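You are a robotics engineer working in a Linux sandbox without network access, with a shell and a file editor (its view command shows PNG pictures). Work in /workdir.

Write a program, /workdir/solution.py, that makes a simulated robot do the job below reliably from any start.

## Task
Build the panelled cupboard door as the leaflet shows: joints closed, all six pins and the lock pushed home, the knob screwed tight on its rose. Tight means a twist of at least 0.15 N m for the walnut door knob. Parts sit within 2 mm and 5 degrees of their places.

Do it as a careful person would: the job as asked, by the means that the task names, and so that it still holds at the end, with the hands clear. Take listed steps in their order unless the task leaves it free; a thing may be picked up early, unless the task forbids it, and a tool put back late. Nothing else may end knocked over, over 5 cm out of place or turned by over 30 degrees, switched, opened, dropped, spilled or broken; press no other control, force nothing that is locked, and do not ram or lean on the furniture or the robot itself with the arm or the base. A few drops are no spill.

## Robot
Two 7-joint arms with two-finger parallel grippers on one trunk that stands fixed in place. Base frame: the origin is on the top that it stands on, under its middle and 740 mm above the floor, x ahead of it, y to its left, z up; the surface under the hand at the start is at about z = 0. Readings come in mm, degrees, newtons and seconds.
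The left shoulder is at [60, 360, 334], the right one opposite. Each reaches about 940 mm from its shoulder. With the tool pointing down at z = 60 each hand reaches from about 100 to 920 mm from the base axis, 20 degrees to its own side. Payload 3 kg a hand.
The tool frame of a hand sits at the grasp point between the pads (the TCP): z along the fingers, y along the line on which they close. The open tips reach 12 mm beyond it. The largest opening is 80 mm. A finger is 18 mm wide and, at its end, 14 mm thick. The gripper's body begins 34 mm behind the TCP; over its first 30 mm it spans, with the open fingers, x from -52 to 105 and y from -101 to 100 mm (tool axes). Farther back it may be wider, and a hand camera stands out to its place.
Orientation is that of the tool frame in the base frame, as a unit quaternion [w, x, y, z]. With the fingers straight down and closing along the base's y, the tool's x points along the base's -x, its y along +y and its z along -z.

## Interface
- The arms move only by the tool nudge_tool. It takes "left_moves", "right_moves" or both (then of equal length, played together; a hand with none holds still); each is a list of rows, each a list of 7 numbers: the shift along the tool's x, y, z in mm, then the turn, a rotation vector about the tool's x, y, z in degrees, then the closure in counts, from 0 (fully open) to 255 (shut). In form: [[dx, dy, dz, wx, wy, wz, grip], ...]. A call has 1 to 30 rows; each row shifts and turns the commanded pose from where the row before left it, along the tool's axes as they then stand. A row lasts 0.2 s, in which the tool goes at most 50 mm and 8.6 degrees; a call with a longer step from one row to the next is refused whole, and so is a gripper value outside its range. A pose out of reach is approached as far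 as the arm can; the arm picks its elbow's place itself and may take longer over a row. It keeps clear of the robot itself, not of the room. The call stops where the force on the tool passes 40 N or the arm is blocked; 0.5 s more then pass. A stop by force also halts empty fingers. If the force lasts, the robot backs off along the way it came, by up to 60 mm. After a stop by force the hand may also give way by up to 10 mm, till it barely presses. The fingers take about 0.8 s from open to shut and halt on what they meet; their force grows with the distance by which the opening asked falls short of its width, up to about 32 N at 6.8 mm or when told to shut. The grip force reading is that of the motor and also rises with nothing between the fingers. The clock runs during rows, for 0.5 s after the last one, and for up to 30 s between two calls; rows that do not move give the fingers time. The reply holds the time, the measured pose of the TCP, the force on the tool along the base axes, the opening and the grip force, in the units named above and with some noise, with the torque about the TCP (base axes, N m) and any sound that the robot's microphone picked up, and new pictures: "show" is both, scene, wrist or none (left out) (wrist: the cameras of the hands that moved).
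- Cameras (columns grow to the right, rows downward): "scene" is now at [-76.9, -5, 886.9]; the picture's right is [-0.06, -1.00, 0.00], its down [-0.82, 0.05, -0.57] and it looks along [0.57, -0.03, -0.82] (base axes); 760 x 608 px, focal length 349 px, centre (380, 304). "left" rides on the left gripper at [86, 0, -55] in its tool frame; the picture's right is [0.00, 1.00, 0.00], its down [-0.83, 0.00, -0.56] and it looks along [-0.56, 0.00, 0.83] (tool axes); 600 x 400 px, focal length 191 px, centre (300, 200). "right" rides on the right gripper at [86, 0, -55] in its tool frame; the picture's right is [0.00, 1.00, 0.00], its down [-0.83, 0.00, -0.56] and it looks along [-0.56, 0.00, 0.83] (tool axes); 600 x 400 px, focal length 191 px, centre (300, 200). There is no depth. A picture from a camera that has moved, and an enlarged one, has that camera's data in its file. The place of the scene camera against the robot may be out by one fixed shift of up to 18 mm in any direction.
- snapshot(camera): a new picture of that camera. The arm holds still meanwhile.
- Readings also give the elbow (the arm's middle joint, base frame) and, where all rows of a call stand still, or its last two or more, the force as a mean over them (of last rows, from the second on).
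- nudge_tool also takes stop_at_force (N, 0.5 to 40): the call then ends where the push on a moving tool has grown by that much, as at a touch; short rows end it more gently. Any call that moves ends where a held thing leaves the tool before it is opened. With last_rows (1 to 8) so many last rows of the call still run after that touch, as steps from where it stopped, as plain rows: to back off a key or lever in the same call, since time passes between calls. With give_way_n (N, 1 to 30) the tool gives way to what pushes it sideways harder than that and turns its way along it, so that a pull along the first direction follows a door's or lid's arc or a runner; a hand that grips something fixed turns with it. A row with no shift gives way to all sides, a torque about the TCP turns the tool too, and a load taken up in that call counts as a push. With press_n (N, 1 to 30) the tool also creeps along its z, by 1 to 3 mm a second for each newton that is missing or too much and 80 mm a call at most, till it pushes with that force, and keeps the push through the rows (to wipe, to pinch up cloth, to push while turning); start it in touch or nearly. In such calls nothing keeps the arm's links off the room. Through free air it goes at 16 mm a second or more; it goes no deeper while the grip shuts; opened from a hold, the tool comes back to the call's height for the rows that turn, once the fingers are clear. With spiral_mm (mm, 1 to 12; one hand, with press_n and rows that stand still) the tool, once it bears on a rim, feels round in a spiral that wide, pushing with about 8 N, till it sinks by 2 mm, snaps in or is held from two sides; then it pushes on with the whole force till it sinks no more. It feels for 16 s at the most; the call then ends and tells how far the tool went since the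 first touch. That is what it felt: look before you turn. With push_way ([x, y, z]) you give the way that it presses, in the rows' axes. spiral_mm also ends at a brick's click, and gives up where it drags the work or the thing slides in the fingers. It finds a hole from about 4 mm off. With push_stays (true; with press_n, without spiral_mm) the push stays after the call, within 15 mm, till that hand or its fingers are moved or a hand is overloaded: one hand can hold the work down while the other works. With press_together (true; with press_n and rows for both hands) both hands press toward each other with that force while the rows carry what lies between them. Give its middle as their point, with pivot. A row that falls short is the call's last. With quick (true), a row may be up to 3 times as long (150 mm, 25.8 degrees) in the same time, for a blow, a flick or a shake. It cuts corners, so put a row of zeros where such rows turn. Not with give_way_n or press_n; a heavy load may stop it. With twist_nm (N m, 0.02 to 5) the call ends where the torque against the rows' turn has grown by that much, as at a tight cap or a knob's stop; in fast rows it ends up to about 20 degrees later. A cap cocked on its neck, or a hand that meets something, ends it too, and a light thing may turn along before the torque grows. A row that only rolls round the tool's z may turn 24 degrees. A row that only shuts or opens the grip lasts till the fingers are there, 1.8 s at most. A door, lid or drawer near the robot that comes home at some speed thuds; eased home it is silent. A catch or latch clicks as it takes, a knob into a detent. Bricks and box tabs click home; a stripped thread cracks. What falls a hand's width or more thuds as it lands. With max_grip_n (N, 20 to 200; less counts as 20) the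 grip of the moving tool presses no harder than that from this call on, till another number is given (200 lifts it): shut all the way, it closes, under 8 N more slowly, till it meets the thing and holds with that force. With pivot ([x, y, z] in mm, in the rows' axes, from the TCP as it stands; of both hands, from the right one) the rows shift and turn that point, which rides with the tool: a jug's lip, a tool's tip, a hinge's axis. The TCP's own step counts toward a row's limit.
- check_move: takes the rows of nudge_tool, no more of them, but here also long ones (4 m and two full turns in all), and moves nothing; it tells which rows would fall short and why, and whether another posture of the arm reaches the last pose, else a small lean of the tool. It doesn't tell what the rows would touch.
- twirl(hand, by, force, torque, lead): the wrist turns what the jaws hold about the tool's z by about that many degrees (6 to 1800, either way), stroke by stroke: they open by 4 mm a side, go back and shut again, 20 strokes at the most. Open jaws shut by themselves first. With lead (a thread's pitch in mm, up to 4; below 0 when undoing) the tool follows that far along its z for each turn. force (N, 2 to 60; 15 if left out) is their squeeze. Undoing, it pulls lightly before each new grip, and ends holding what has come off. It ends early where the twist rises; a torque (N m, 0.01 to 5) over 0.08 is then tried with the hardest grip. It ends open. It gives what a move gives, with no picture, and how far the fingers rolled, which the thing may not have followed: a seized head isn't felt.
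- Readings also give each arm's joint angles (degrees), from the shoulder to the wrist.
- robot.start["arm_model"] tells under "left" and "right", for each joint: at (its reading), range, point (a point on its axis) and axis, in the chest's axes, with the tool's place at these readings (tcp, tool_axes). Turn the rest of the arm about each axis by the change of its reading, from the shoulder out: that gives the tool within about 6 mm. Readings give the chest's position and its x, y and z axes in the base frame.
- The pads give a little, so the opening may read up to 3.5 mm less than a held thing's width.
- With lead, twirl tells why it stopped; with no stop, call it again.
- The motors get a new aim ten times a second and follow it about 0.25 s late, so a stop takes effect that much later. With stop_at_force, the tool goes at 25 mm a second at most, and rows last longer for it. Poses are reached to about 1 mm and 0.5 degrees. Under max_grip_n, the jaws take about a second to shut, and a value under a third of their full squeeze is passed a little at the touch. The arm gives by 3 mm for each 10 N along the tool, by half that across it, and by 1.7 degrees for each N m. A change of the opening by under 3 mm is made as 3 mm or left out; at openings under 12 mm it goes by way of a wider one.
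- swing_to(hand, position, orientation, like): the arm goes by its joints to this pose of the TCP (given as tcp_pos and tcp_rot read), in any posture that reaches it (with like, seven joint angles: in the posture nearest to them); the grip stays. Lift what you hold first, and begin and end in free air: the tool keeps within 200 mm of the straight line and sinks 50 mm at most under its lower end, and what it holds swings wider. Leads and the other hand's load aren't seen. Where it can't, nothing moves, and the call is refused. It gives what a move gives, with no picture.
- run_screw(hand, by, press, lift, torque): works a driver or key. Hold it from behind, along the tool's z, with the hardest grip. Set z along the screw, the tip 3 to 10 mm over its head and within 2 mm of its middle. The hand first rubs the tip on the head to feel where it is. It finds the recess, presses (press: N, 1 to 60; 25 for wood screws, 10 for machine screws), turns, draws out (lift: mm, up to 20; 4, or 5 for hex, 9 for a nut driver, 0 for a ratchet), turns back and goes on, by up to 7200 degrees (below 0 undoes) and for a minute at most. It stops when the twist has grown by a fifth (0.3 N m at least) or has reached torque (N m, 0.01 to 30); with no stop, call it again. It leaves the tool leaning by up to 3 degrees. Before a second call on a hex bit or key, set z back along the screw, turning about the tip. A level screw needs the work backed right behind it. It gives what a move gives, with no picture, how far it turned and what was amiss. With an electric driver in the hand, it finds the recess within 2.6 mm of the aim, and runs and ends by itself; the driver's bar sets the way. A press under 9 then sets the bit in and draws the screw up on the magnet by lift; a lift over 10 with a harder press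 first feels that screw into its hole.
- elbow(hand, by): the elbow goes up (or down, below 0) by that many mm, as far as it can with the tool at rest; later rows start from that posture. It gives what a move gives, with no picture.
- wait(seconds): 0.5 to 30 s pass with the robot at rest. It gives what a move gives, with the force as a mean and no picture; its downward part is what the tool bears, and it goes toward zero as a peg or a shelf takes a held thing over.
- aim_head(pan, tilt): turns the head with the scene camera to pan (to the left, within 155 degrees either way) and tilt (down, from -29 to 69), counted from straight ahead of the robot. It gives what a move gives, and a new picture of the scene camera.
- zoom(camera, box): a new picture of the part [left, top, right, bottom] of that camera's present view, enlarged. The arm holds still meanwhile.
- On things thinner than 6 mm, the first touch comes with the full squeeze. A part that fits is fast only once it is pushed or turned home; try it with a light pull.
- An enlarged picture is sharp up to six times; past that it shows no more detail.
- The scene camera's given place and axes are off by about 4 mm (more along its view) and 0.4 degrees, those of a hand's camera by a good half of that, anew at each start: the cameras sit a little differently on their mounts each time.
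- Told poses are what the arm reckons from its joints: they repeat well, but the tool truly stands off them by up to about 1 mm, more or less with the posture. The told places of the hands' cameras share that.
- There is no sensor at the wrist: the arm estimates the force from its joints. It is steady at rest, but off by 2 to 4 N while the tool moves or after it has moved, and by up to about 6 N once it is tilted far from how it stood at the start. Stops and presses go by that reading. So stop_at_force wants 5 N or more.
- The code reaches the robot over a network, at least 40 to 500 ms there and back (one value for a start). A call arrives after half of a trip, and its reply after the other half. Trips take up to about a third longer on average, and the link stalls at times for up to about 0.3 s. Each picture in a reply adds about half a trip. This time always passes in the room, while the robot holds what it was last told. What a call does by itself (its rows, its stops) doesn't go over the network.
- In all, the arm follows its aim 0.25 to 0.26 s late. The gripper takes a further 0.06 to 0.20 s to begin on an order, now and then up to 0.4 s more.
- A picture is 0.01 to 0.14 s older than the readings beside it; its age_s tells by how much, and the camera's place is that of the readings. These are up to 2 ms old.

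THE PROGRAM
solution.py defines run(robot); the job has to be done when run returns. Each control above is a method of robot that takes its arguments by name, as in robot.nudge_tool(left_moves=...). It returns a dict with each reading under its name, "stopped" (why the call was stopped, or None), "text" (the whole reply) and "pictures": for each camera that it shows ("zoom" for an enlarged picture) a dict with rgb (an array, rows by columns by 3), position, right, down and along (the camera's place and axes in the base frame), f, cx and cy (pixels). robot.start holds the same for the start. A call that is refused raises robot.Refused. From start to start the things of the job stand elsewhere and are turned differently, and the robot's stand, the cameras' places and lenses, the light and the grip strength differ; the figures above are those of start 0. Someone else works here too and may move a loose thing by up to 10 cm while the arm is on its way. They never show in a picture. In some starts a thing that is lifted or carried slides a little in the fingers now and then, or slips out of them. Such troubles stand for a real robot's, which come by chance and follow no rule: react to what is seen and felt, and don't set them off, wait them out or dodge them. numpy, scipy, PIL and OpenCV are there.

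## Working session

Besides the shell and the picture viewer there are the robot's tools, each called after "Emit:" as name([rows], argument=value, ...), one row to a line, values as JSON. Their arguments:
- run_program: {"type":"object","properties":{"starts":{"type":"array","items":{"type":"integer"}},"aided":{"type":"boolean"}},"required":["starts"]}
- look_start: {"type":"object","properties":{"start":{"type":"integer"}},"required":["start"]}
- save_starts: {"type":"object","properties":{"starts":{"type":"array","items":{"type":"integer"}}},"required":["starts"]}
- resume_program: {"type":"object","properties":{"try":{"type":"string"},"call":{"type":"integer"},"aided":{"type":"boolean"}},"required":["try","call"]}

Start 0 reads:
clock: 0.0
left_tcp_pos: [512.3, 434.7, 305.9]
left_tcp_rot: [0.0, 0.0, 1.0, 0.0]
left_ft_force: [0.0, 0.0, 0.0]
left_ft_torque: [0.0, 0.0, 0.0]
left_gripper_width: 80.1
left_gripper_force: 0.0
left_joint angles: [-9.8, -13.5, 0.4, 137.7, 0.1, 55.8, -9.4]
left_elbow: [66.1, 360.1, 661.1]
right_tcp_pos: [562.3, -95.0, 323.2]
right_tcp_rot: [0.0, 0.0, 1.0, 0.0]
right_ft_force: [0.0, 0.0, 0.0]
right_ft_torque: [0.0, 0.0, 0.0]
right_gripper_width: 80.1
right_gripper_force: 0.0
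right_joint angles: [23.1, 3.9, 4.8, 115.0, -0.4, 61.1, 28.1]
right_elbow: [153.0, -313.1, 644.2]
chest position: [0.2, 0.1, 334.0]
chest axes: [[1.0, 0.0, 0.0], [0.0, 1.0, 0.0], [0.0, 0.0, 1.0]]
head pan, tilt: [-3.5, 54.9]
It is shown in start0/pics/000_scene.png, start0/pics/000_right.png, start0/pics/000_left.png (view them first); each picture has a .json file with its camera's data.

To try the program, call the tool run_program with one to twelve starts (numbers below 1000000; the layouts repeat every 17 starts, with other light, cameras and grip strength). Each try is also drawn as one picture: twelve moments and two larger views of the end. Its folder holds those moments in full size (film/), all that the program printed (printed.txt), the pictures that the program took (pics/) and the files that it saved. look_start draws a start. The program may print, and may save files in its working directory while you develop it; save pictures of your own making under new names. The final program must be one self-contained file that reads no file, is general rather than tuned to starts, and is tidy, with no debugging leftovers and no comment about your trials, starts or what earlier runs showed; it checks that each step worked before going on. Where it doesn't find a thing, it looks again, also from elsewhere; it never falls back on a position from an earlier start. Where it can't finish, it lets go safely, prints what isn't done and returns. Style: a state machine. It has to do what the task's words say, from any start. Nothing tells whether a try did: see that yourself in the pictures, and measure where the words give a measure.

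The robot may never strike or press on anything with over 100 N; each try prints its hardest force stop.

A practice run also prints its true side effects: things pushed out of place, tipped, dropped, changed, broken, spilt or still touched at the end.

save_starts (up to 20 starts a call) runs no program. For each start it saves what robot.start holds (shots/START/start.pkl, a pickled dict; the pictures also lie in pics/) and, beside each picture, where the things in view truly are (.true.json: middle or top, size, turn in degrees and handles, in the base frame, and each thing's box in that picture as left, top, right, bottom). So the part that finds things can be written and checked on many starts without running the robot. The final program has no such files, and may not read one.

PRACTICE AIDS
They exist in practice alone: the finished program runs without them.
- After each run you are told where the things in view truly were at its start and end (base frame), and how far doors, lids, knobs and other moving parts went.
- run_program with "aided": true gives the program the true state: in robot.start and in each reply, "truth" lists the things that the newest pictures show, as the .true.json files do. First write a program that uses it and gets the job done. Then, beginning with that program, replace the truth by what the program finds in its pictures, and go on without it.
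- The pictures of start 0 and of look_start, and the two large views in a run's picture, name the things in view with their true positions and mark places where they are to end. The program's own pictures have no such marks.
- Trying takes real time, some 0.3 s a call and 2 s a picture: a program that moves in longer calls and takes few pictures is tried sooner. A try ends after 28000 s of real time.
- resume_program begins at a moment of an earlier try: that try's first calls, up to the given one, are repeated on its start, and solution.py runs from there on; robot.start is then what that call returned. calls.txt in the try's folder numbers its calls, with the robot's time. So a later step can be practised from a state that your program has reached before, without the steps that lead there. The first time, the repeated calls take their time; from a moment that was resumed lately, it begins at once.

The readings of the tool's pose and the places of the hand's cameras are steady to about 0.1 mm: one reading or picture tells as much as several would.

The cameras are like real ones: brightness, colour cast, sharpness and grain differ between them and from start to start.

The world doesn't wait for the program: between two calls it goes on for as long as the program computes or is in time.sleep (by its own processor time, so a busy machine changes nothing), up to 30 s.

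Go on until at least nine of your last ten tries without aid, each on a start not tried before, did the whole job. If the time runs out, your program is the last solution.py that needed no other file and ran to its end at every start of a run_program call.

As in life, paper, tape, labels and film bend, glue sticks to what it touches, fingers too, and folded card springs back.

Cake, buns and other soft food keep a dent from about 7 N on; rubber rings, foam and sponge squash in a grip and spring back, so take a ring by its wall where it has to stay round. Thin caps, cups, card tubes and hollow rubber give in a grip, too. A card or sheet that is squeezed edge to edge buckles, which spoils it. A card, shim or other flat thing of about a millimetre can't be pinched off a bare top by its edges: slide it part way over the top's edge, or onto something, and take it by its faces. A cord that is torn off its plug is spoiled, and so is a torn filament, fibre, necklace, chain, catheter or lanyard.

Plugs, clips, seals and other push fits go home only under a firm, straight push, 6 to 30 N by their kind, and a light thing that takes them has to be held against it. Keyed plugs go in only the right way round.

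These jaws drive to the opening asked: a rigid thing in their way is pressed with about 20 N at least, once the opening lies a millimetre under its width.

```bash
cd /workdir; ls -laR . | head -50; cat start0/pics/*.json; nproc; python3 --version
```

```text
.:
total 16
drwxr-xr-x  4 agent agent 4096 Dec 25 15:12 .
drwxr-xr-x 22 root  root  4096 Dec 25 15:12 ..
drwxr-xr-x  2 agent agent 4096 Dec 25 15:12 pics
drwxr-xr-x  3 agent agent 4096 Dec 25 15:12 start0

./pics:
total 8
drwxr-xr-x 2 agent agent 4096 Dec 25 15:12 .
drwxr-xr-x 4 agent agent 4096 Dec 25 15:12 ..

./start0:
total 12
drwxr-xr-x 3 agent agent 4096 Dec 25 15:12 .
drwxr-xr-x 4 agent agent 4096 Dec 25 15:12 ..
drwxr-xr-x 2 agent agent 4096 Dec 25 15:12 pics

./start0/pics:
total 1380
drwxr-xr-x 2 agent agent   4096 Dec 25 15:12 .
drwxr-xr-x 3 agent agent   4096 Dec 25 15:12 ..
-rw-r--r-- 1 agent agent    194 Jan  1  1970 000_left.json
-rw-r--r-- 1 agent agent 335442 Jan  1  1970 000_left.png
-rw-r--r-- 1 agent agent    193 Jan  1  1970 000_right.json
-rw-r--r-- 1 agent agent 319274 Jan  1  1970 000_right.png
-rw-r--r-- 1 agent agent    195 Jan  1  1970 000_scene.json
-rw-r--r-- 1 agent agent 736867 Jan  1  1970 000_scene.png
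{"position": [426.9, 434.6, 360.1], "right": [-0.0011, 1.0, -0.0017], "down": [0.8265, 0.0019, 0.5629], "along": [0.5629, -0.0008, -0.8265], "f": 190.6, "cx": 300.0, "cy": 200.0, "age_s": 0.026}{"position": [477.1, -94.9, 377.8], "right": [-0.0004, 1.0, -0.0015], "down": [0.8269, 0.0012, 0.5624], "along": [0.5624, -0.001, -0.8269], "f": 190.6, "cx": 300.0, "cy": 200.0, "age_s": 0.024}{"position": [-76.9, -5.0, 886.9], "right": [-0.0609, -0.9981, 0.0], "down": [-0.8171, 0.0498, -0.5743], "along": [0.5733, -0.0349, -0.8186], "f": 349.3, "cx": 380.0, "cy": 304.0, "age_s": 0.016}2
Python 3.13.15
```

View /workdir/start0/pics/000_scene.png

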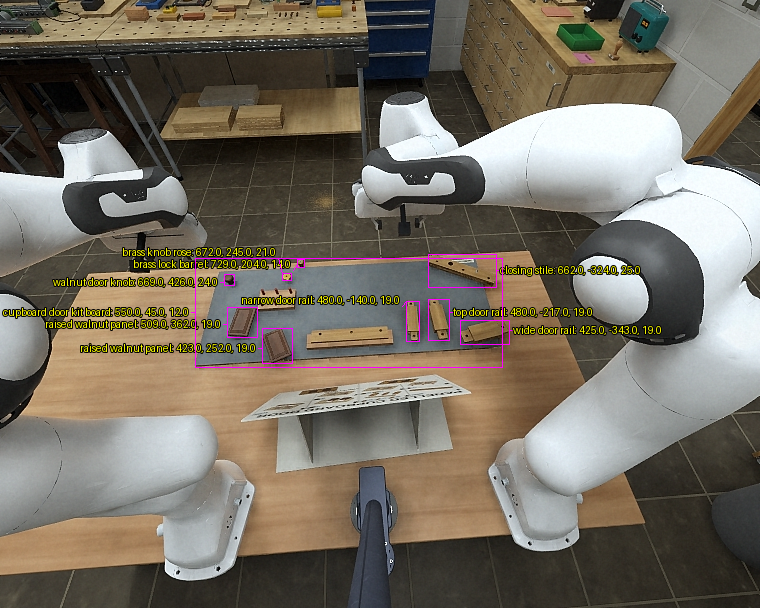

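View /workdir/start0/pics/000_right.png

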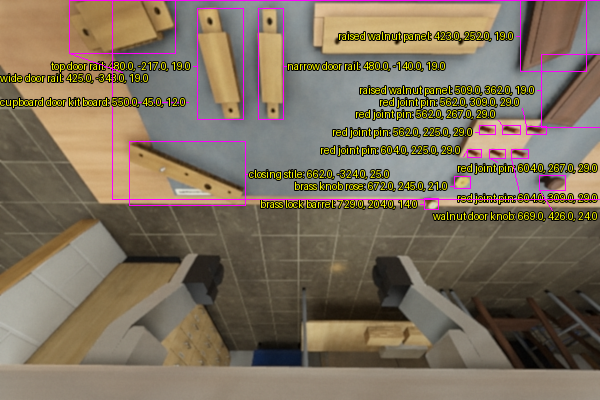

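View /workdir/start0/pics/000_left.png

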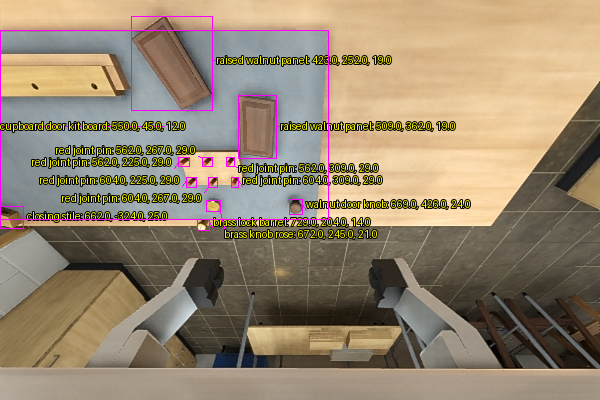

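Emit:
save_starts(starts=[0,1,2,3,4,5,6,7,8,9,10,11,12,13,14,15,16])

```text
shots/0: start.pkl, pics/000_scene.true.json, pics/000_right.true.json, pics/000_left.true.json
shots/1: start.pkl, pics/000_scene.true.json, pics/000_right.true.json, pics/000_left.true.json
shots/2: start.pkl, pics/000_scene.true.json, pics/000_right.true.json, pics/000_left.true.json
shots/3: start.pkl, pics/000_scene.true.json, pics/000_right.true.json, pics/000_left.true.json
shots/4: start.pkl, pics/000_scene.true.json, pics/000_right.true.json, pics/000_left.true.json
shots/5: start.pkl, pics/000_scene.true.json, pics/000_right.true.json, pics/000_left.true.json
shots/6: start.pkl, pics/000_scene.true.json, pics/000_right.true.json, pics/000_left.true.json
shots/7: start.pkl, pics/000_scene.true.json, pics/000_right.true.json, pics/000_left.true.json
shots/8: start.pkl, pics/000_scene.true.json, pics/000_right.true.json, pics/000_left.true.json
shots/9: start.pkl, pics/000_scene.true.json, pics/000_right.true.json, pics/000_left.true.json
shots/10: start.pkl, pics/000_scene.true.json, pics/000_right.true.json, pics/000_left.true.json
shots/11: start.pkl, pics/000_scene.true.json, pics/000_right.true.json, pics/000_left.true.json
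shots/12: start.pkl, pics/000_scene.true.json, pics/000_right.true.json, pics/000_left.true.json
shots/13: start.pkl, pics/000_scene.true.json, pics/000_right.true.json, pics/000_left.true.json
shots/14: start.pkl, pics/000_scene.true.json, pics/000_right.true.json, pics/000_left.true.json
shots/15: start.pkl, pics/000_scene.true.json, pics/000_right.true.json, pics/000_left.true.json
shots/16: start.pkl, pics/000_scene.true.json, pics/000_right.true.json, pics/000_left.true.json
```

```bash
cd /workdir; cat > solution.py <<'EOF'
import numpy as np
def run(robot):
    print({k:v for k,v in robot.start.items() if k not in ('pictures',)})
    r=robot.aim_head(pan=0,tilt=69)
    print(r['text'])
    r=robot.zoom(camera='scene',box=[220,240,500,400])
    r=robot.aim_head(pan=0,tilt=55)
    r=robot.zoom(camera='scene',box=[220,340,500,480])
    r=robot.zoom(camera='scene',box=[190,230,360,380])
    r=robot.zoom(camera='scene',box=[290,280,460,380])
    r=robot.zoom(camera='scene',box=[390,230,540,380])
    print(r['text'])
    print(dir(robot))
EOF
```

```text
(no output)
```

Emit:
run_program(starts=[0], aided=true)

```text
start 0: the program ran to its end; ended at 6 s after 7 calls; force stops 0; side effects: none; picture: runs/002_start0/film.png
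truly, at the start (base frame, mm): top door rail middle [480.0, -217.0, 19.0], turned -87.0 degrees; narrow door rail middle [480.0, -140.0, 19.0], turned 88.0 degrees; wide door rail middle [425.0, -343.0, 19.0], turned -169.0 degrees; raised walnut panel middle [423.0, 252.0, 19.0], turned -67.0 degrees; raised walnut panel middle [509.0, 362.0, 19.0], turned 82.0 degrees; closing stile middle [662.0, -324.0, 25.0], turned 62.0 degrees; red joint pin middle [562.0, 225.0, 29.0], turned 90.0 degrees; red joint pin middle [562.0, 267.0, 29.0], turned 90.0 degrees; red joint pin middle [562.0, 309.0, 29.0], turned 90.0 degrees; red joint pin middle [604.0, 225.0, 29.0], turned 90.0 degrees; red joint pin middle [604.0, 267.0, 29.0], turned 90.0 degrees; red joint pin middle [604.0, 309.0, 29.0], turned 90.0 degrees; brass lock barrel middle [729.0, 204.0, 14.0], turned -127.0 degrees; brass knob rose middle [672.0, 245.0, 21.0], turned 90.0 degrees; walnut door knob middle [669.0, 426.0, 24.0], turned 119.0 degrees; cupboard door kit board middle [550.0, 45.0, 12.0], turned 90.0 degrees
truly, at the end (base frame, mm): top door rail middle [480.0, -217.0, 19.0], turned -87.0 degrees; narrow door rail middle [480.0, -140.0, 19.0], turned 88.0 degrees; wide door rail middle [425.0, -343.0, 19.0], turned -169.0 degrees; raised walnut panel middle [423.0, 252.0, 19.0], turned -67.0 degrees; raised walnut panel middle [509.0, 362.0, 19.0], turned 82.0 degrees; closing stile middle [662.0, -324.0, 25.0], turned 62.0 degrees; red joint pin middle [562.0, 225.0, 29.0], turned 90.0 degrees; red joint pin middle [562.0, 267.0, 29.0], turned 90.0 degrees; red joint pin middle [562.0, 309.0, 29.0], turned 90.0 degrees; red joint pin middle [604.0, 225.0, 29.0], turned 90.0 degrees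; red joint pin middle [604.0, 267.0, 29.0], turned 90.0 degrees; red joint pin middle [604.0, 309.0, 29.0], turned 90.0 degrees; brass lock barrel middle [729.0, 204.0, 14.0], turned -127.0 degrees; brass knob rose middle [672.0, 245.0, 21.0], turned 90.0 degrees; walnut door knob middle [669.0, 426.0, 24.0], turned 119.0 degrees; cupboard door kit board middle [550.0, 45.0, 12.0], turned 90.0 degrees
, [-33.0, 179.0], [-209.0, 119.0]], 'point': [[60.0, 360.0, 0.0], [60.0, 360.0, 0.0], [-12.7, 347.4, 307.3], [66.4, 360.5, 326.6], [425.5, 420.1, 178.9], [425.5, 420.1, 178.9], [512.3, 434.6, 72.0]], 'axis': [[0.0, 0.0, -1.0], [-0.1702, 0.9854, 0.0], [0.2301, 0.0397, -0.9724], [-0.1631, 0.9866, 0.0017], [-0.8158, -0.1359, 0.5621], [-0.1643, 0.9864, 0.0], [-0.0003, -0.0001, 1.0]], 'slides': [False, False, False, False, False, False, False], 'tcp': [512.4, 434.6, -28.0], 'tool_axes': [[-1.0, -0.0008, -0.0003], [-0.0008, 1.0, 0.0001], [0.0003, 0.0001, -1.0]]}, 'right': {'at': [23.08, 3.93, 4.84, 114.99, -0.38, 61.1, 28.09], 'range': [[-164.0, 164.0], [-99.0, 99.0], [-164.0, 164.0], [6.0, 174.0], [-164.0, 164.0], [-33.0, 179.0], [-209.0, 119.0]], 'point': [[60.0, -360.0, 0.0], [60.0, -360.0, 0.0], [79.9, -351.5, 315.3], [152.6, -313.0, 309.7], [484.6, -136.4, 196.3], [484.6, -136.4, 196.3], [562.2, -94.9, 89.2]], 'axis': [[0.0, 0.0, 1.0], [-0.392, 0.9199, 0.0], [0.063, 0.0269, 0.9977], [-0.4681, 0.8837, 0.0058], [0.7723, 0.4122, -0.4834], [-0.4709, 0.8822, -0.0001], [-0.0002, -0.0001, -1.0]], 'slides': [False, False, False, False, False, False, False], 'tcp': [562.2, -95.0, -10.8], 'tool_axes': [[-1.0, 0.0, 0.0002], [0.0, 1.0, -0.0001], [-0.0002, -0.0001, -1.0]]}}}
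clock: 1.4
left_tcp_pos: [512.3, 434.7, 305.9]
left_tcp_rot: [0.0, 0.0, 1.0, 0.0]
left_ft_force: [0.0, -0.1, -0.1]
left_ft_torque: [-0.01, -0.01, -0.03]
left_gripper_width: 80.1
left_gripper_force: 0.1
left_joint angles: [-9.8, -13.5, 0.4, 137.7, 0.1, 55.8, -9.4]
left_elbow: [66.1, 360.1, 661.1]
right_tcp_pos: [562.3, -94.9, 323.2]
right_tcp_rot: [0.0, 0.0, 1.0, 0.0]
right_ft_force: [0.0, 0.0, 0.1]
right_ft_torque: [-0.01, -0.01, 0.01]
right_gripper_width: 80.1
right_gripper_force: 0.1
right_joint angles: [23.1, 3.9, 4.8, 115.0, -0.4, 61.1, 28.1]
right_elbow: [153.0, -313.1, 644.2]
chest position: [0.2, 0.1, 334.0]
chest axes: [[1.0, 0.0, 0.0], [0.0, 1.0, 0.0], [0.0, 0.0, 1.0]]
head pan, tilt: [0.0, 68.7]
4.05 times; it has an f, cx and cy of its own
['Refused', '__class__', '__delattr__', '__dict__', '__dir__', '__doc__', '__eq__', '__firstlineno__', '__format__', '__ge__', '__getattr__', '__getattribute__', '__getstate__', '__gt__', '__hash__', '__init__', '__init_subclass__', '__le__', '__lt__', '__module__', '__ne__', '__new__', '__reduce__', '__reduce_ex__', '__repr__', '__setattr__', '__sizeof__', '__static_attributes__', '__str__', '__subclasshook__', '__weakref__', '_answer', '_n', 'start']
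```

```bash
cd /workdir; ls -R runs | head -60; cat runs/002_start0/printed.txt | head -c 9000; echo; cat runs/002_start0/calls.txt; cat shots/0/pics/000_scene.true.json; ls shots/0/pics
```

```text
runs:
002_start0

runs/002_start0:
calls.txt
film
film.png
pics
printed.txt
solution.py

runs/002_start0/film:
00_0s.png
01_0s.png
02_1s.png
03_1s.png
04_1s.png
05_1s.png
06_4s.png
07_4s.png
08_4s.png
09_4s.png
10_6s.png
11_6s.png

runs/002_start0/pics:
000_left.json
000_left.png
000_right.json
000_right.png
000_scene.json
000_scene.png
001_scene.json
001_scene.png
002_zoom.json
002_zoom.png
003_scene.json
003_scene.png
004_zoom.json
004_zoom.png
005_zoom.json
005_zoom.png
006_zoom.json
006_zoom.png
007_zoom.json
007_zoom.png
{'stopped': None, 'text': 'clock: 0.0\nleft_tcp_pos: [512.3, 434.7, 305.9]\nleft_tcp_rot: [0.0, 0.0, 1.0, 0.0]\nleft_ft_force: [0.0, 0.0, 0.0]\nleft_ft_torque: [0.0, 0.0, 0.0]\nleft_gripper_width: 80.1\nleft_gripper_force: 0.0\nleft_joint angles: [-9.8, -13.5, 0.4, 137.7, 0.1, 55.8, -9.4]\nleft_elbow: [66.1, 360.1, 661.1]\nright_tcp_pos: [562.3, -95.0, 323.2]\nright_tcp_rot: [0.0, 0.0, 1.0, 0.0]\nright_ft_force: [0.0, 0.0, 0.0]\nright_ft_torque: [0.0, 0.0, 0.0]\nright_gripper_width: 80.1\nright_gripper_force: 0.0\nright_joint angles: [23.1, 3.9, 4.8, 115.0, -0.4, 61.1, 28.1]\nright_elbow: [153.0, -313.1, 644.2]\nchest position: [0.2, 0.1, 334.0]\nchest axes: [[1.0, 0.0, 0.0], [0.0, 1.0, 0.0], [0.0, 0.0, 1.0]]\nhead pan, tilt: [-3.5, 54.9]', 'clock': 0.0, 'left_tcp_pos': [512.3, 434.7, 305.9], 'left_tcp_rot': [0.0, 0.0, 1.0, 0.0], 'left_ft_force': [0.0, 0.0, 0.0], 'left_ft_torque': [0.0, 0.0, 0.0], 'left_gripper_width': 80.1, 'left_gripper_force': 0.0, 'left_joint angles': [-9.8, -13.5, 0.4, 137.7, 0.1, 55.8, -9.4], 'left_elbow': [66.1, 360.1, 661.1], 'right_tcp_pos':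 [562.3, -95.0, 323.2], 'right_tcp_rot': [0.0, 0.0, 1.0, 0.0], 'right_ft_force': [0.0, 0.0, 0.0], 'right_ft_torque': [0.0, 0.0, 0.0], 'right_gripper_width': 80.1, 'right_gripper_force': 0.0, 'right_joint angles': [23.1, 3.9, 4.8, 115.0, -0.4, 61.1, 28.1], 'right_elbow': [153.0, -313.1, 644.2], 'chest position': [0.2, 0.1, 334.0], 'chest axes': [[1.0, 0.0, 0.0], [0.0, 1.0, 0.0], [0.0, 0.0, 1.0]], 'head pan, tilt': [-3.5, 54.9], 'truth': [{'name': 'top door rail', 'centre': [480.0, -217.0, 19.0], 'size': [40.0, 138.0, 20.0], 'yaw': -87.0, 'tilt': 0, 'foot_top_z': [9.0, 29.0]}, {'name': 'narrow door rail', 'centre': [480.0, -140.0, 19.0], 'size': [32.0, 138.0, 20.0], 'yaw': 88.0, 'tilt': 0, 'foot_top_z': [9.0, 29.0]}, {'name': 'wide door rail', 'centre': [425.0, -343.0, 19.0], 'size': [50.0, 138.0, 20.0], 'yaw': -169.0, 'tilt': 0, 'foot_top_z': [9.0, 29.0]}, {'name': 'raised walnut panel', 'centre': [423.0, 252.0, 19.0], 'size': [59.0, 97.0, 20.0], 'yaw': -67.0, 'tilt': 0, 'foot_top_z': [9.0, 29.0]}, {'name': 'raised walnut panel', 'centre': [509.0, 362.0, 19.0], 'size': [59.0, 97.0, 20.0], 'yaw': 82.0, 'tilt': 0, 'foot_top_z': [9.0, 29.0]}, {'name': 'closing stile', 'centre': [662.0, -324.0, 25.0], 'size': [218.0, 38.0, 32.0], 'yaw': 62.0, 'tilt': 0, 'foot_top_z': [9.0, 41.0]}, {'name': 'red joint pin', 'centre': [562.0, 225.0, 29.0], 'size': [8.0, 8.0, 34.0], 'yaw': 90.0, 'tilt': 0, 'foot_top_z': [12.0, 46.0]}, {'name': 'red joint pin', 'centre': [562.0, 267.0, 29.0], 'size': [8.0, 8.0, 34.0], 'yaw': 90.0, 'tilt': 0, 'foot_top_z': [12.0, 46.0]}, {'name': 'red joint pin', 'centre': [562.0, 309.0, 29.0], 'size': [8.0, 8.0, 34.0], 'yaw': 90.0, 'tilt': 0, 'foot_top_z': [12.0, 46.0]}, {'name': 'red joint pin', 'centre': [604.0, 225.0, 29.0], 'size': [8.0, 8.0, 34.0], 'yaw': 90.0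, 'tilt': 0, 'foot_top_z': [12.0, 46.0]}, {'name': 'red joint pin', 'centre': [604.0, 267.0, 29.0], 'size': [8.0, 8.0, 34.0], 'yaw': 90.0, 'tilt': 0, 'foot_top_z': [12.0, 46.0]}, {'name': 'red joint pin', 'centre': [604.0, 309.0, 29.0], 'size': [8.0, 8.0, 34.0], 'yaw': 90.0, 'tilt': 0, 'foot_top_z': [12.0, 46.0]}, {'name': 'brass lock barrel', 'centre': [729.0, 204.0, 14.0], 'size': [21.0, 21.0, 27.0], 'yaw': -127.0, 'tilt': 0, 'foot_top_z': [0.0, 27.0]}, {'name': 'brass knob rose', 'centre': [672.0, 245.0, 21.0], 'size': [28.0, 28.0, 4.0], 'yaw': 90.0, 'tilt': 0, 'foot_top_z': [19.0, 23.0]}, {'name': 'walnut door knob', 'centre': [669.0, 426.0, 24.0], 'size': [28.0, 28.0, 30.0], 'yaw': 119.0, 'tilt': 0, 'foot_top_z': [9.0, 39.0]}, {'name': 'cupboard door kit board', 'centre': [550.0, 45.0, 12.0], 'size': [860.0, 340.0, 24.0], 'yaw': 90.0, 'tilt': 0, 'foot_top_z': [0.0, 24.0]}], 'arm_model': {'left': {'at': [-9.8, -13.5, 0.42, 137.71, 0.12, 55.78, -9.41], 'range': [[-164.0, 164.0], [-99.0, 99.0], [-164.0, 164.0], [6.0, 174.0], [-164.0, 164.0], [-33.0, 179.0], [-209.0, 119.0]], 'point': [[60.0, 360.0, 0.0], [60.0, 360.0, 0.0], [-12.7, 347.4, 307.3], [66.4, 360.5, 326.6], [425.5, 420.1, 178.9], [425.5, 420.1, 178.9], [512.3, 434.6, 72.0]], 'axis': [[0.0, 0.0, -1.0], [-0.1702, 0.9854, 0.0], [0.2301, 0.0397, -0.9724], [-0.1631, 0.9866, 0.0017], [-0.8158, -0.1359, 0.5621], [-0.1643, 0.9864, 0.0], [-0.0003, -0.0001, 1.0]], 'slides': [False, False, False, False, False, False, False], 'tcp': [512.4, 434.6, -28.0], 'tool_axes': [[-1.0, -0.0008, -0.0003], [-0.0008, 1.0, 0.0001], [0.0003, 0.0001, -1.0]]}, 'right': {'at': [23.08, 3.93, 4.84, 114.99, -0.38, 61.1, 28.09], 'range': [[-164.0, 164.0], [-99.0, 99.0], [-164.0, 164.0], [6.0, 174.0], [-164.0, 164.0], [-33.0, 179.0], [-209.0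, 119.0]], 'point': [[60.0, -360.0, 0.0], [60.0, -360.0, 0.0], [79.9, -351.5, 315.3], [152.6, -313.0, 309.7], [484.6, -136.4, 196.3], [484.6, -136.4, 196.3], [562.2, -94.9, 89.2]], 'axis': [[0.0, 0.0, 1.0], [-0.392, 0.9199, 0.0], [0.063, 0.0269, 0.9977], [-0.4681, 0.8837, 0.0058], [0.7723, 0.4122, -0.4834], [-0.4709, 0.8822, -0.0001], [-0.0002, -0.0001, -1.0]], 'slides': [False, False, False, False, False, False, False], 'tcp': [562.2, -95.0, -10.8], 'tool_axes': [[-1.0, 0.0, 0.0002], [0.0, 1.0, -0.0001], [-0.0002, -0.0001, -1.0]]}}}
clock: 1.4
left_tcp_pos: [512.3, 434.7, 305.9]
left_tcp_rot: [0.0, 0.0, 1.0, 0.0]
left_ft_force: [0.0, -0.1, -0.1]
left_ft_torque: [-0.01, -0.01, -0.03]
left_gripper_width: 80.1
left_gripper_force: 0.1
left_joint angles: [-9.8, -13.5, 0.4, 137.7, 0.1, 55.8, -9.4]
left_elbow: [66.1, 360.1, 661.1]
right_tcp_pos: [562.3, -94.9, 323.2]
right_tcp_rot: [0.0, 0.0, 1.0, 0.0]
right_ft_force: [0.0, 0.0, 0.1]
right_ft_torque: [-0.01, -0.01, 0.01]
right_gripper_width: 80.1
right_gripper_force: 0.1
right_joint angles: [23.1, 3.9, 4.8, 115.0, -0.4, 61.1, 28.1]
right_elbow: [153.0, -313.1, 644.2]
chest position: [0.2, 0.1, 334.0]
chest axes: [[1.0, 0.0, 0.0], [0.0, 1.0, 0.0], [0.0, 0.0, 1.0]]
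head pan, tilt: [0.0, 68.7]
4.05 times; it has an f, cx and cy of its own
['Refused', '__class__', '__delattr__', '__dict__', '__dir__', '__doc__', '__eq__', '__firstlineno__', '__format__', '__ge__', '__getattr__', '__getattribute__', '__getstate__', '__gt__', '__hash__', '__init__', '__init_subclass__', '__le__', '__lt__', '__module__', '__ne__', '__new__', '__reduce__', '__reduce_ex__', '__repr__', '__setattr__', '__sizeof__', '__static_attributes__', '__str__', '__subclasshook__', '__weakref__', '_answer', '_n', 'start']

1 1.4 s aim_head
2 2.0 s zoom
3 3.8 s aim_head
4 4.3 s zoom
5 4.9 s zoom
6 5.5 s zoom
7 6.1 s zoom
{"time_s": 0.0, "things": [{"name": "top door rail", "centre": [480.0, -217.0, 19.0], "size": [40.0, 138.0, 20.0], "yaw": -87.0, "tilt": 0, "foot_top_z": [9.0, 29.0], "box": [428, 299, 449, 340]}, {"name": "narrow door rail", "centre": [480.0, -140.0, 19.0], "size": [32.0, 138.0, 20.0], "yaw": 88.0, "tilt": 0, "foot_top_z": [9.0, 29.0], "box": [406, 301, 419, 341]}, {"name": "wide door rail", "centre": [425.0, -343.0, 19.0], "size": [50.0, 138.0, 20.0], "yaw": -169.0, "tilt": 0, "foot_top_z": [9.0, 29.0], "box": [460, 320, 509, 344]}, {"name": "raised walnut panel", "centre": [423.0, 252.0, 19.0], "size": [59.0, 97.0, 20.0], "yaw": -67.0, "tilt": 0, "foot_top_z": [9.0, 29.0], "box": [262, 328, 292, 363]}, {"name": "raised walnut panel", "centre": [509.0, 362.0, 19.0], "size": [59.0, 97.0, 20.0], "yaw": 82.0, "tilt": 0, "foot_top_z": [9.0, 29.0], "box": [227, 307, 257, 337]}, {"name": "closing stile", "centre": [662.0, -324.0, 25.0], "size": [218.0, 38.0, 32.0], "yaw": 62.0, "tilt": 0, "foot_top_z": [9.0, 41.0], "box": [428, 254, 496, 287]}, {"name": "red joint pin", "centre": [562.0, 225.0, 29.0], "size": [8.0, 8.0, 34.0], "yaw": 90.0, "tilt": 0, "foot_top_z":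 [12.0, 46.0]}, {"name": "red joint pin", "centre": [562.0, 267.0, 29.0], "size": [8.0, 8.0, 34.0], "yaw": 90.0, "tilt": 0, "foot_top_z": [12.0, 46.0]}, {"name": "red joint pin", "centre": [562.0, 309.0, 29.0], "size": [8.0, 8.0, 34.0], "yaw": 90.0, "tilt": 0, "foot_top_z": [12.0, 46.0]}, {"name": "red joint pin", "centre": [604.0, 225.0, 29.0], "size": [8.0, 8.0, 34.0], "yaw": 90.0, "tilt": 0, "foot_top_z": [12.0, 46.0]}, {"name": "red joint pin", "centre": [604.0, 267.0, 29.0], "size": [8.0, 8.0, 34.0], "yaw": 90.0, "tilt": 0, "foot_top_z": [12.0, 46.0]}, {"name": "red joint pin", "centre": [604.0, 309.0, 29.0], "size": [8.0, 8.0, 34.0], "yaw": 90.0, "tilt": 0, "foot_top_z": [12.0, 46.0]}, {"name": "brass lock barrel", "centre": [729.0, 204.0, 14.0], "size": [21.0, 21.0, 27.0], "yaw": -127.0, "tilt": 0, "foot_top_z": [0.0, 27.0], "box": [297, 259, 304, 267]}, {"name": "brass knob rose", "centre": [672.0, 245.0, 21.0], "size": [28.0, 28.0, 4.0], "yaw": 90.0, "tilt": 0, "foot_top_z": [19.0, 23.0], "box": [282, 273, 291, 280]}, {"name": "walnut door knob", "centre": [669.0, 426.0, 24.0], "size": [28.0, 28.0, 30.0], "yaw": 119.0, "tilt": 0, "foot_top_z": [9.0, 39.0], "box": [224, 274, 234, 285]}, {"name": "cupboard door kit board", "centre": [550.0, 45.0, 12.0], "size": [860.0, 340.0, 24.0], "yaw": 90.0, "tilt": 0, "foot_top_z": [0.0, 24.0], "box": [195, 258, 502, 367]}]}000_left.json
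000_left.png
000_left.true.json
000_right.json
000_right.png
000_right.true.json
000_scene.json
000_scene.png
000_scene.true.json
```

View /workdir/runs/002_start0/film.png

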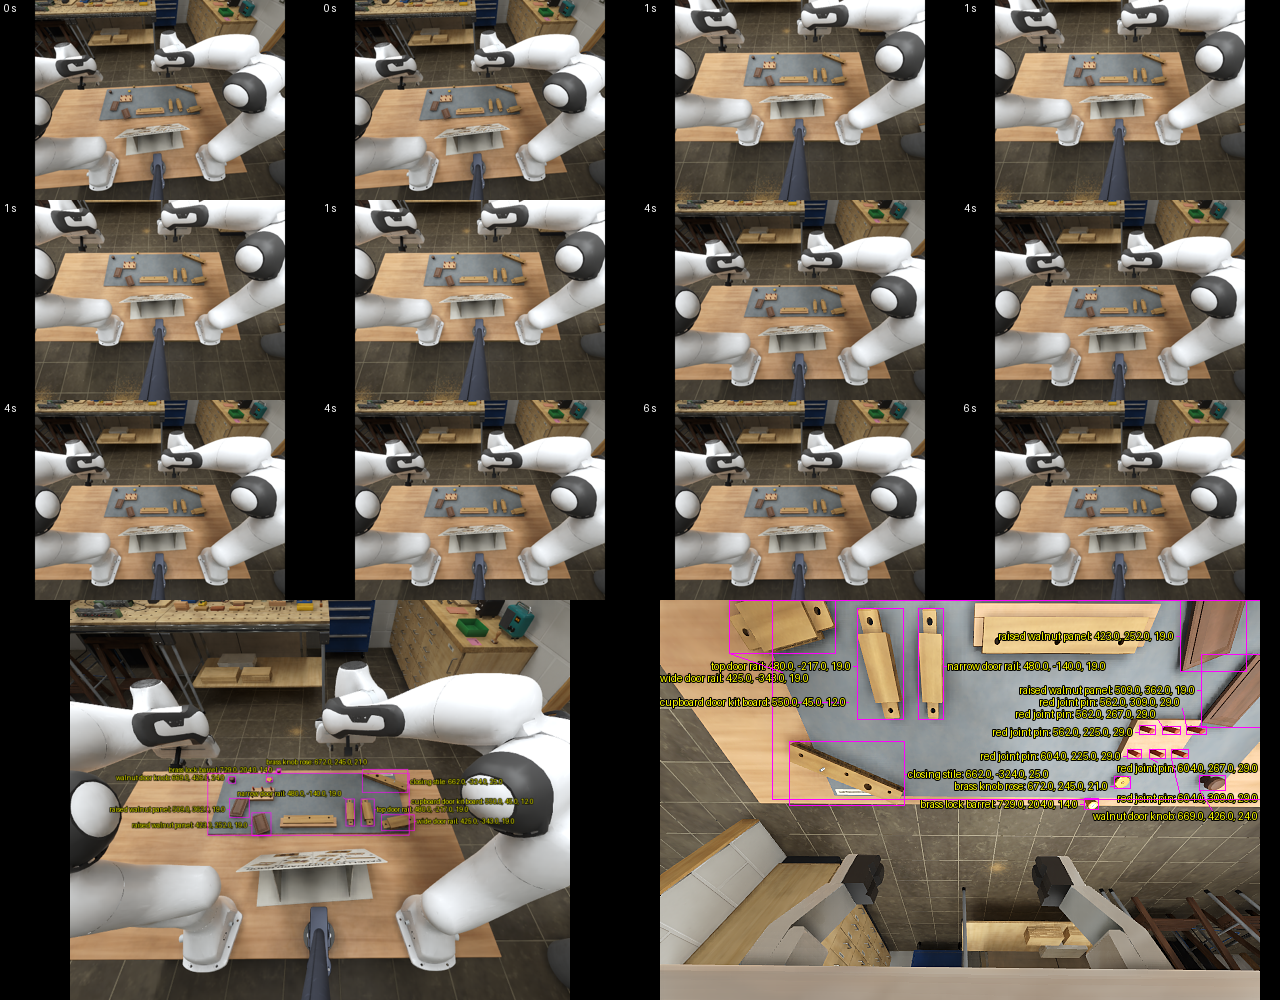

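View /workdir/runs/002_start0/pics/004_zoom.png

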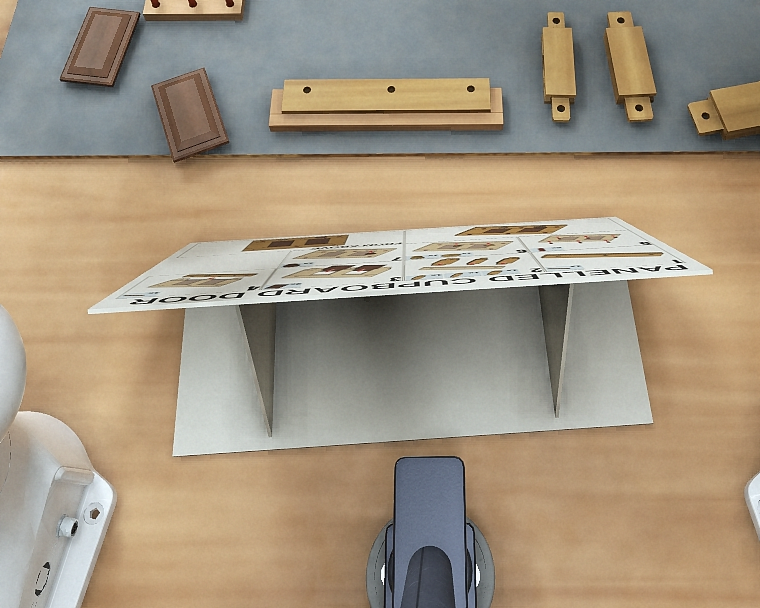

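View /workdir/runs/002_start0/pics/005_zoom.png

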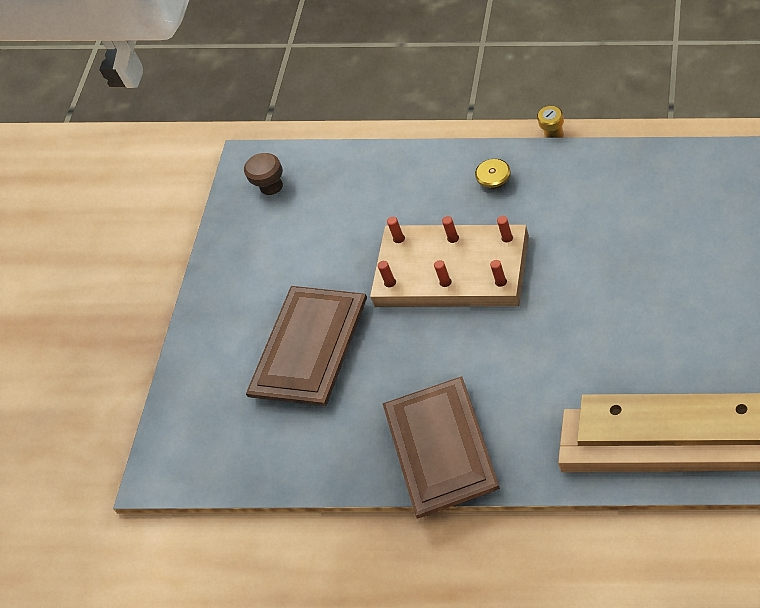

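View /workdir/runs/002_start0/pics/007_zoom.png

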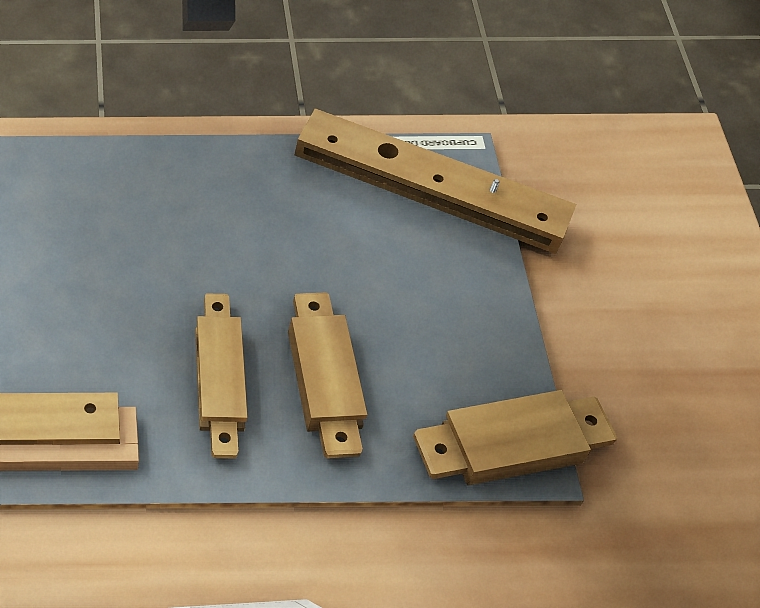

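```bash
cd /workdir; cat > solution.py <<'EOF'
import numpy as np
from scipy.spatial.transform import Rotation as Rot
def quat(R):
    q=Rot.from_matrix(R).as_quat(); return [float(q[3]),float(q[0]),float(q[1]),float(q[2])]
DOWN=np.diag([-1.,1,-1])
def run(robot):
    R=Rot.from_euler('z',180,degrees=True).as_matrix()@DOWN
    r=robot.swing_to(hand='right',position=[430,-20,300],orientation=quat(R))
    print(r['text'])
    r=robot.snapshot(camera='right')
    for box in ([150,130,450,330],[150,150,300,250],[300,150,450,250],[150,230,300,330],[300,230,450,330]):
        robot.zoom(camera='right',box=box)
    r=robot.snapshot(camera='scene')
EOF
```

```text
(no output)
```

Emit:
run_program(starts=[0], aided=true)

```text
start 0: the program ran to its end; ended at 9 s after 8 calls; force stops 0; side effects: none; picture: runs/003_start0/film.png
truly, at the start (base frame, mm): top door rail middle [480.0, -217.0, 19.0], turned -87.0 degrees; narrow door rail middle [480.0, -140.0, 19.0], turned 88.0 degrees; wide door rail middle [425.0, -343.0, 19.0], turned -169.0 degrees; raised walnut panel middle [423.0, 252.0, 19.0], turned -67.0 degrees; raised walnut panel middle [509.0, 362.0, 19.0], turned 82.0 degrees; closing stile middle [662.0, -324.0, 25.0], turned 62.0 degrees; red joint pin middle [562.0, 225.0, 29.0], turned 90.0 degrees; red joint pin middle [562.0, 267.0, 29.0], turned 90.0 degrees; red joint pin middle [562.0, 309.0, 29.0], turned 90.0 degrees; red joint pin middle [604.0, 225.0, 29.0], turned 90.0 degrees; red joint pin middle [604.0, 267.0, 29.0], turned 90.0 degrees; red joint pin middle [604.0, 309.0, 29.0], turned 90.0 degrees; brass lock barrel middle [729.0, 204.0, 14.0], turned -127.0 degrees; brass knob rose middle [672.0, 245.0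, 21.0], turned 90.0 degrees; walnut door knob middle [669.0, 426.0, 24.0], turned 119.0 degrees; cupboard door kit board middle [550.0, 45.0, 12.0], turned 90.0 degrees
truly, at the end (base frame, mm): top door rail middle [480.0, -217.0, 19.0], turned -87.0 degrees; narrow door rail middle [480.0, -140.0, 19.0], turned 88.0 degrees; wide door rail middle [425.0, -343.0, 19.0], turned -169.0 degrees; raised walnut panel middle [423.0, 252.0, 19.0], turned -67.0 degrees; raised walnut panel middle [509.0, 362.0, 19.0], turned 82.0 degrees; closing stile middle [662.0, -324.0, 25.0], turned 62.0 degrees; red joint pin middle [562.0, 225.0, 29.0], turned 90.0 degrees; red joint pin middle [562.0, 267.0, 29.0], turned 90.0 degrees; red joint pin middle [562.0, 309.0, 29.0], turned 90.0 degrees; red joint pin middle [604.0, 225.0, 29.0], turned 90.0 degrees; red joint pin middle [604.0, 267.0, 29.0], turned 90.0 degrees; red joint pin middle [604.0, 309.0, 29.0], turned 90.0 degrees; brass lock barrel middle [729.0, 204.0, 14.0], turned -127.0 degrees; brass knob rose middle [672.0, 245.0, 21.0], turned 90.0 degrees; walnut door knob middle [669.0, 426.0, 24.0], turned 119.0 degrees; hanging stile middle [439.0, 45.0, 19.0], turned 90.0 degrees
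clock: 4.8
left_tcp_pos: [512.3, 434.7, 305.9]
left_tcp_rot: [0.0, 0.0, 1.0, 0.0]
left_ft_force: [-0.3, -0.2, -0.2]
left_ft_torque: [-0.01, -0.05, 0.0]
left_gripper_width: 80.1
left_gripper_force: 0.1
left_joint angles: [-9.8, -13.5, 0.4, 137.7, 0.1, 55.8, -9.4]
left_elbow: [66.1, 360.1, 661.1]
right_tcp_pos: [430.0, -19.4, 300.2]
right_tcp_rot: [0.001, 1.0, -0.001, 0.002]
right_ft_force: [1.4, -0.1, -0.5]
right_ft_torque: [0.0, 0.08, 0.06]
right_gripper_width: 80.1
right_gripper_force: 0.1
right_joint angles: [54.3, -5.7, -11.3, 130.1, -1.7, 55.4, -136.0]
right_elbow: [102.0, -330.1, 656.8]
chest position: [0.2, 0.1, 334.0]
chest axes: [[1.0, 0.0, 0.0], [0.0, 1.0, 0.0], [0.0, 0.0, 1.0]]
head pan, tilt: [-3.5, 54.9]
```

View /workdir/runs/003_start0/pics/001_right.png

```text
The path /workdir/runs/003_start0/pics/001_right.png does not exist. Please provide a valid path.
```

View /workdir/runs/003_start0/pics/002_zoom.png

```text
The path /workdir/runs/003_start0/pics/002_zoom.png does not exist. Please provide a valid path.
```

```bash
cd /workdir; ls runs/003_start0/pics; cat runs/003_start0/calls.txt
```

```text
000_left.json
000_left.png
000_right.json
000_right.png
000_scene.json
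000_scene.png
002_right.json
002_right.png
004_zoom.json
004_zoom.png
005_zoom.json
005_zoom.png
006_zoom.json
006_zoom.png
007_zoom.json
007_zoom.png
008_zoom.json
008_zoom.png
009_scene.json
009_scene.png
1 4.8 s swing_to
2 5.2 s snapshot
3 5.8 s zoom
4 6.3 s zoom
5 6.9 s zoom
6 7.5 s zoom
7 8.1 s zoom
8 8.7 s snapshot
```

View /workdir/runs/003_start0/pics/002_right.png

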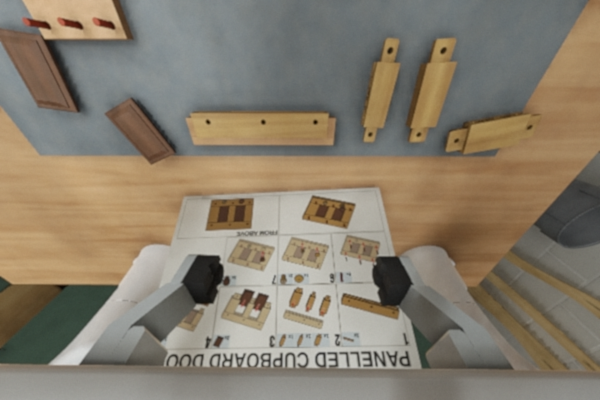

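View /workdir/runs/003_start0/pics/004_zoom.png

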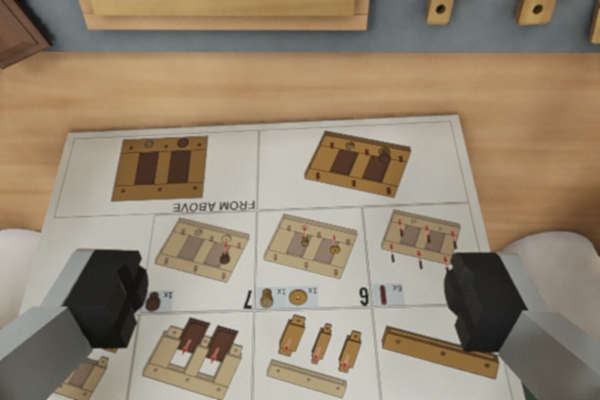

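```bash
cd /workdir; cat > solution.py <<'EOF'
import numpy as np
from scipy.spatial.transform import Rotation as Rot
def quat(R):
    q=Rot.from_matrix(R).as_quat(); return [float(q[3]),float(q[0]),float(q[1]),float(q[2])]
DOWN=np.diag([-1.,1,-1])
def run(robot):
    R=Rot.from_euler('y',35,degrees=True).as_matrix()@Rot.from_euler('z',180,degrees=True).as_matrix()@DOWN
    r=robot.swing_to(hand='right',position=[370,-20,290],orientation=quat(R))
    print(r['text'])
    r=robot.snapshot(camera='right')
    for box in ([150,60,450,260],):
        robot.zoom(camera='right',box=box)
    for y in (90,140,190):
        for x in (170,250,330):
            robot.zoom(camera='right',box=[x,y,x+105,y+70])
EOF
```

```text
(no output)
```

Emit:
run_program(starts=[0], aided=true)

```text
start 0: the program ran to its end; ended at 12 s after 12 calls; force stops 0; side effects: none; picture: runs/004_start0/film.png
truly, at the start (base frame, mm): top door rail middle [480.0, -217.0, 19.0], turned -87.0 degrees; narrow door rail middle [480.0, -140.0, 19.0], turned 88.0 degrees; wide door rail middle [425.0, -343.0, 19.0], turned -169.0 degrees; raised walnut panel middle [423.0, 252.0, 19.0], turned -67.0 degrees; raised walnut panel middle [509.0, 362.0, 19.0], turned 82.0 degrees; closing stile middle [662.0, -324.0, 25.0], turned 62.0 degrees; red joint pin middle [562.0, 225.0, 29.0], turned 90.0 degrees; red joint pin middle [562.0, 267.0, 29.0], turned 90.0 degrees; red joint pin middle [562.0, 309.0, 29.0], turned 90.0 degrees; red joint pin middle [604.0, 225.0, 29.0], turned 90.0 degrees; red joint pin middle [604.0, 267.0, 29.0], turned 90.0 degrees; red joint pin middle [604.0, 309.0, 29.0], turned 90.0 degrees; brass lock barrel middle [729.0, 204.0, 14.0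], turned -127.0 degrees; brass knob rose middle [672.0, 245.0, 21.0], turned 90.0 degrees; walnut door knob middle [669.0, 426.0, 24.0], turned 119.0 degrees; cupboard door kit board middle [550.0, 45.0, 12.0], turned 90.0 degrees
truly, at the end (base frame, mm): top door rail middle [480.0, -217.0, 19.0], turned -87.0 degrees; narrow door rail middle [480.0, -140.0, 19.0], turned 88.0 degrees; wide door rail middle [425.0, -343.0, 19.0], turned -169.0 degrees; raised walnut panel middle [423.0, 252.0, 19.0], turned -67.0 degrees; raised walnut panel middle [509.0, 362.0, 19.0], turned 82.0 degrees; closing stile middle [662.0, -324.0, 25.0], turned 62.0 degrees; red joint pin middle [562.0, 225.0, 29.0], turned 90.0 degrees; red joint pin middle [562.0, 267.0, 29.0], turned 90.0 degrees; red joint pin middle [562.0, 309.0, 29.0], turned 90.0 degrees; red joint pin middle [604.0, 225.0, 29.0], turned 90.0 degrees; red joint pin middle [604.0, 267.0, 29.0], turned 90.0 degrees; red joint pin middle [604.0, 309.0, 29.0], turned 90.0 degrees; brass lock barrel middle [729.0, 204.0, 14.0], turned -127.0 degrees; brass knob rose middle [672.0, 245.0, 21.0], turned 90.0 degrees; walnut door knob middle [669.0, 426.0, 24.0], turned 119.0 degrees; cupboard door leaflet middle [202.0, 19.0, 133.0], turned 93.0 degrees
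clock: 5.1
left_tcp_pos: [512.3, 434.7, 305.9]
left_tcp_rot: [0.0, 0.0, 1.0, 0.0]
left_ft_force: [-0.1, -0.2, 0.3]
left_ft_torque: [-0.01, -0.02, -0.01]
left_gripper_width: 80.1
left_gripper_force: 0.1
left_joint angles: [-9.8, -13.5, 0.4, 137.7, 0.1, 55.8, -9.4]
left_elbow: [66.1, 360.1, 661.1]
right_tcp_pos: [370.3, -19.7, 290.5]
right_tcp_rot: [0.001, 0.953, 0.0, -0.302]
right_ft_force: [-1.1, -0.3, -0.2]
right_ft_torque: [0.0, -0.06, 0.09]
right_gripper_width: 80.1
right_gripper_force: 0.1
right_joint angles: [22.2, 4.2, 16.8, 119.2, 20.2, 85.6, -147.5]
right_elbow: [145.0, -300.1, 642.8]
chest position: [0.2, 0.1, 334.0]
chest axes: [[1.0, 0.0, 0.0], [0.0, 1.0, 0.0], [0.0, 0.0, 1.0]]
head pan, tilt: [-3.5, 54.9]
```

```bash
cd /workdir; ls runs/004_start0/pics
```

```text
000_left.json
000_left.png
000_right.json
000_right.png
000_scene.json
000_scene.png
003_right.json
003_right.png
004_zoom.json
004_zoom.png
005_zoom.json
005_zoom.png
006_zoom.json
006_zoom.png
007_zoom.json
007_zoom.png
008_zoom.json
008_zoom.png
009_zoom.json
009_zoom.png
010_zoom.json
010_zoom.png
011_zoom.json
011_zoom.png
013_zoom.json
013_zoom.png
014_zoom.json
014_zoom.png
```

```bash
cd /workdir; mkdir -p tmp; python3 -c "
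from PIL import Image
import glob
fs=sorted(glob.glob('runs/004_start0/pics/*_zoom.png'))
Image.open(fs[0]).rotate(180).resize((1200,800),Image.LANCZOS).save('tmp/leaf0.png')
W=Image.new('RGB',(1800,1200))
for i,f in enumerate(fs[1:]):
    W.paste(Image.open(f),((i%3)*600,(i//3)*400))
W.rotate(180).save('tmp/leaf1.png')
"
```

```text
(no output)
```

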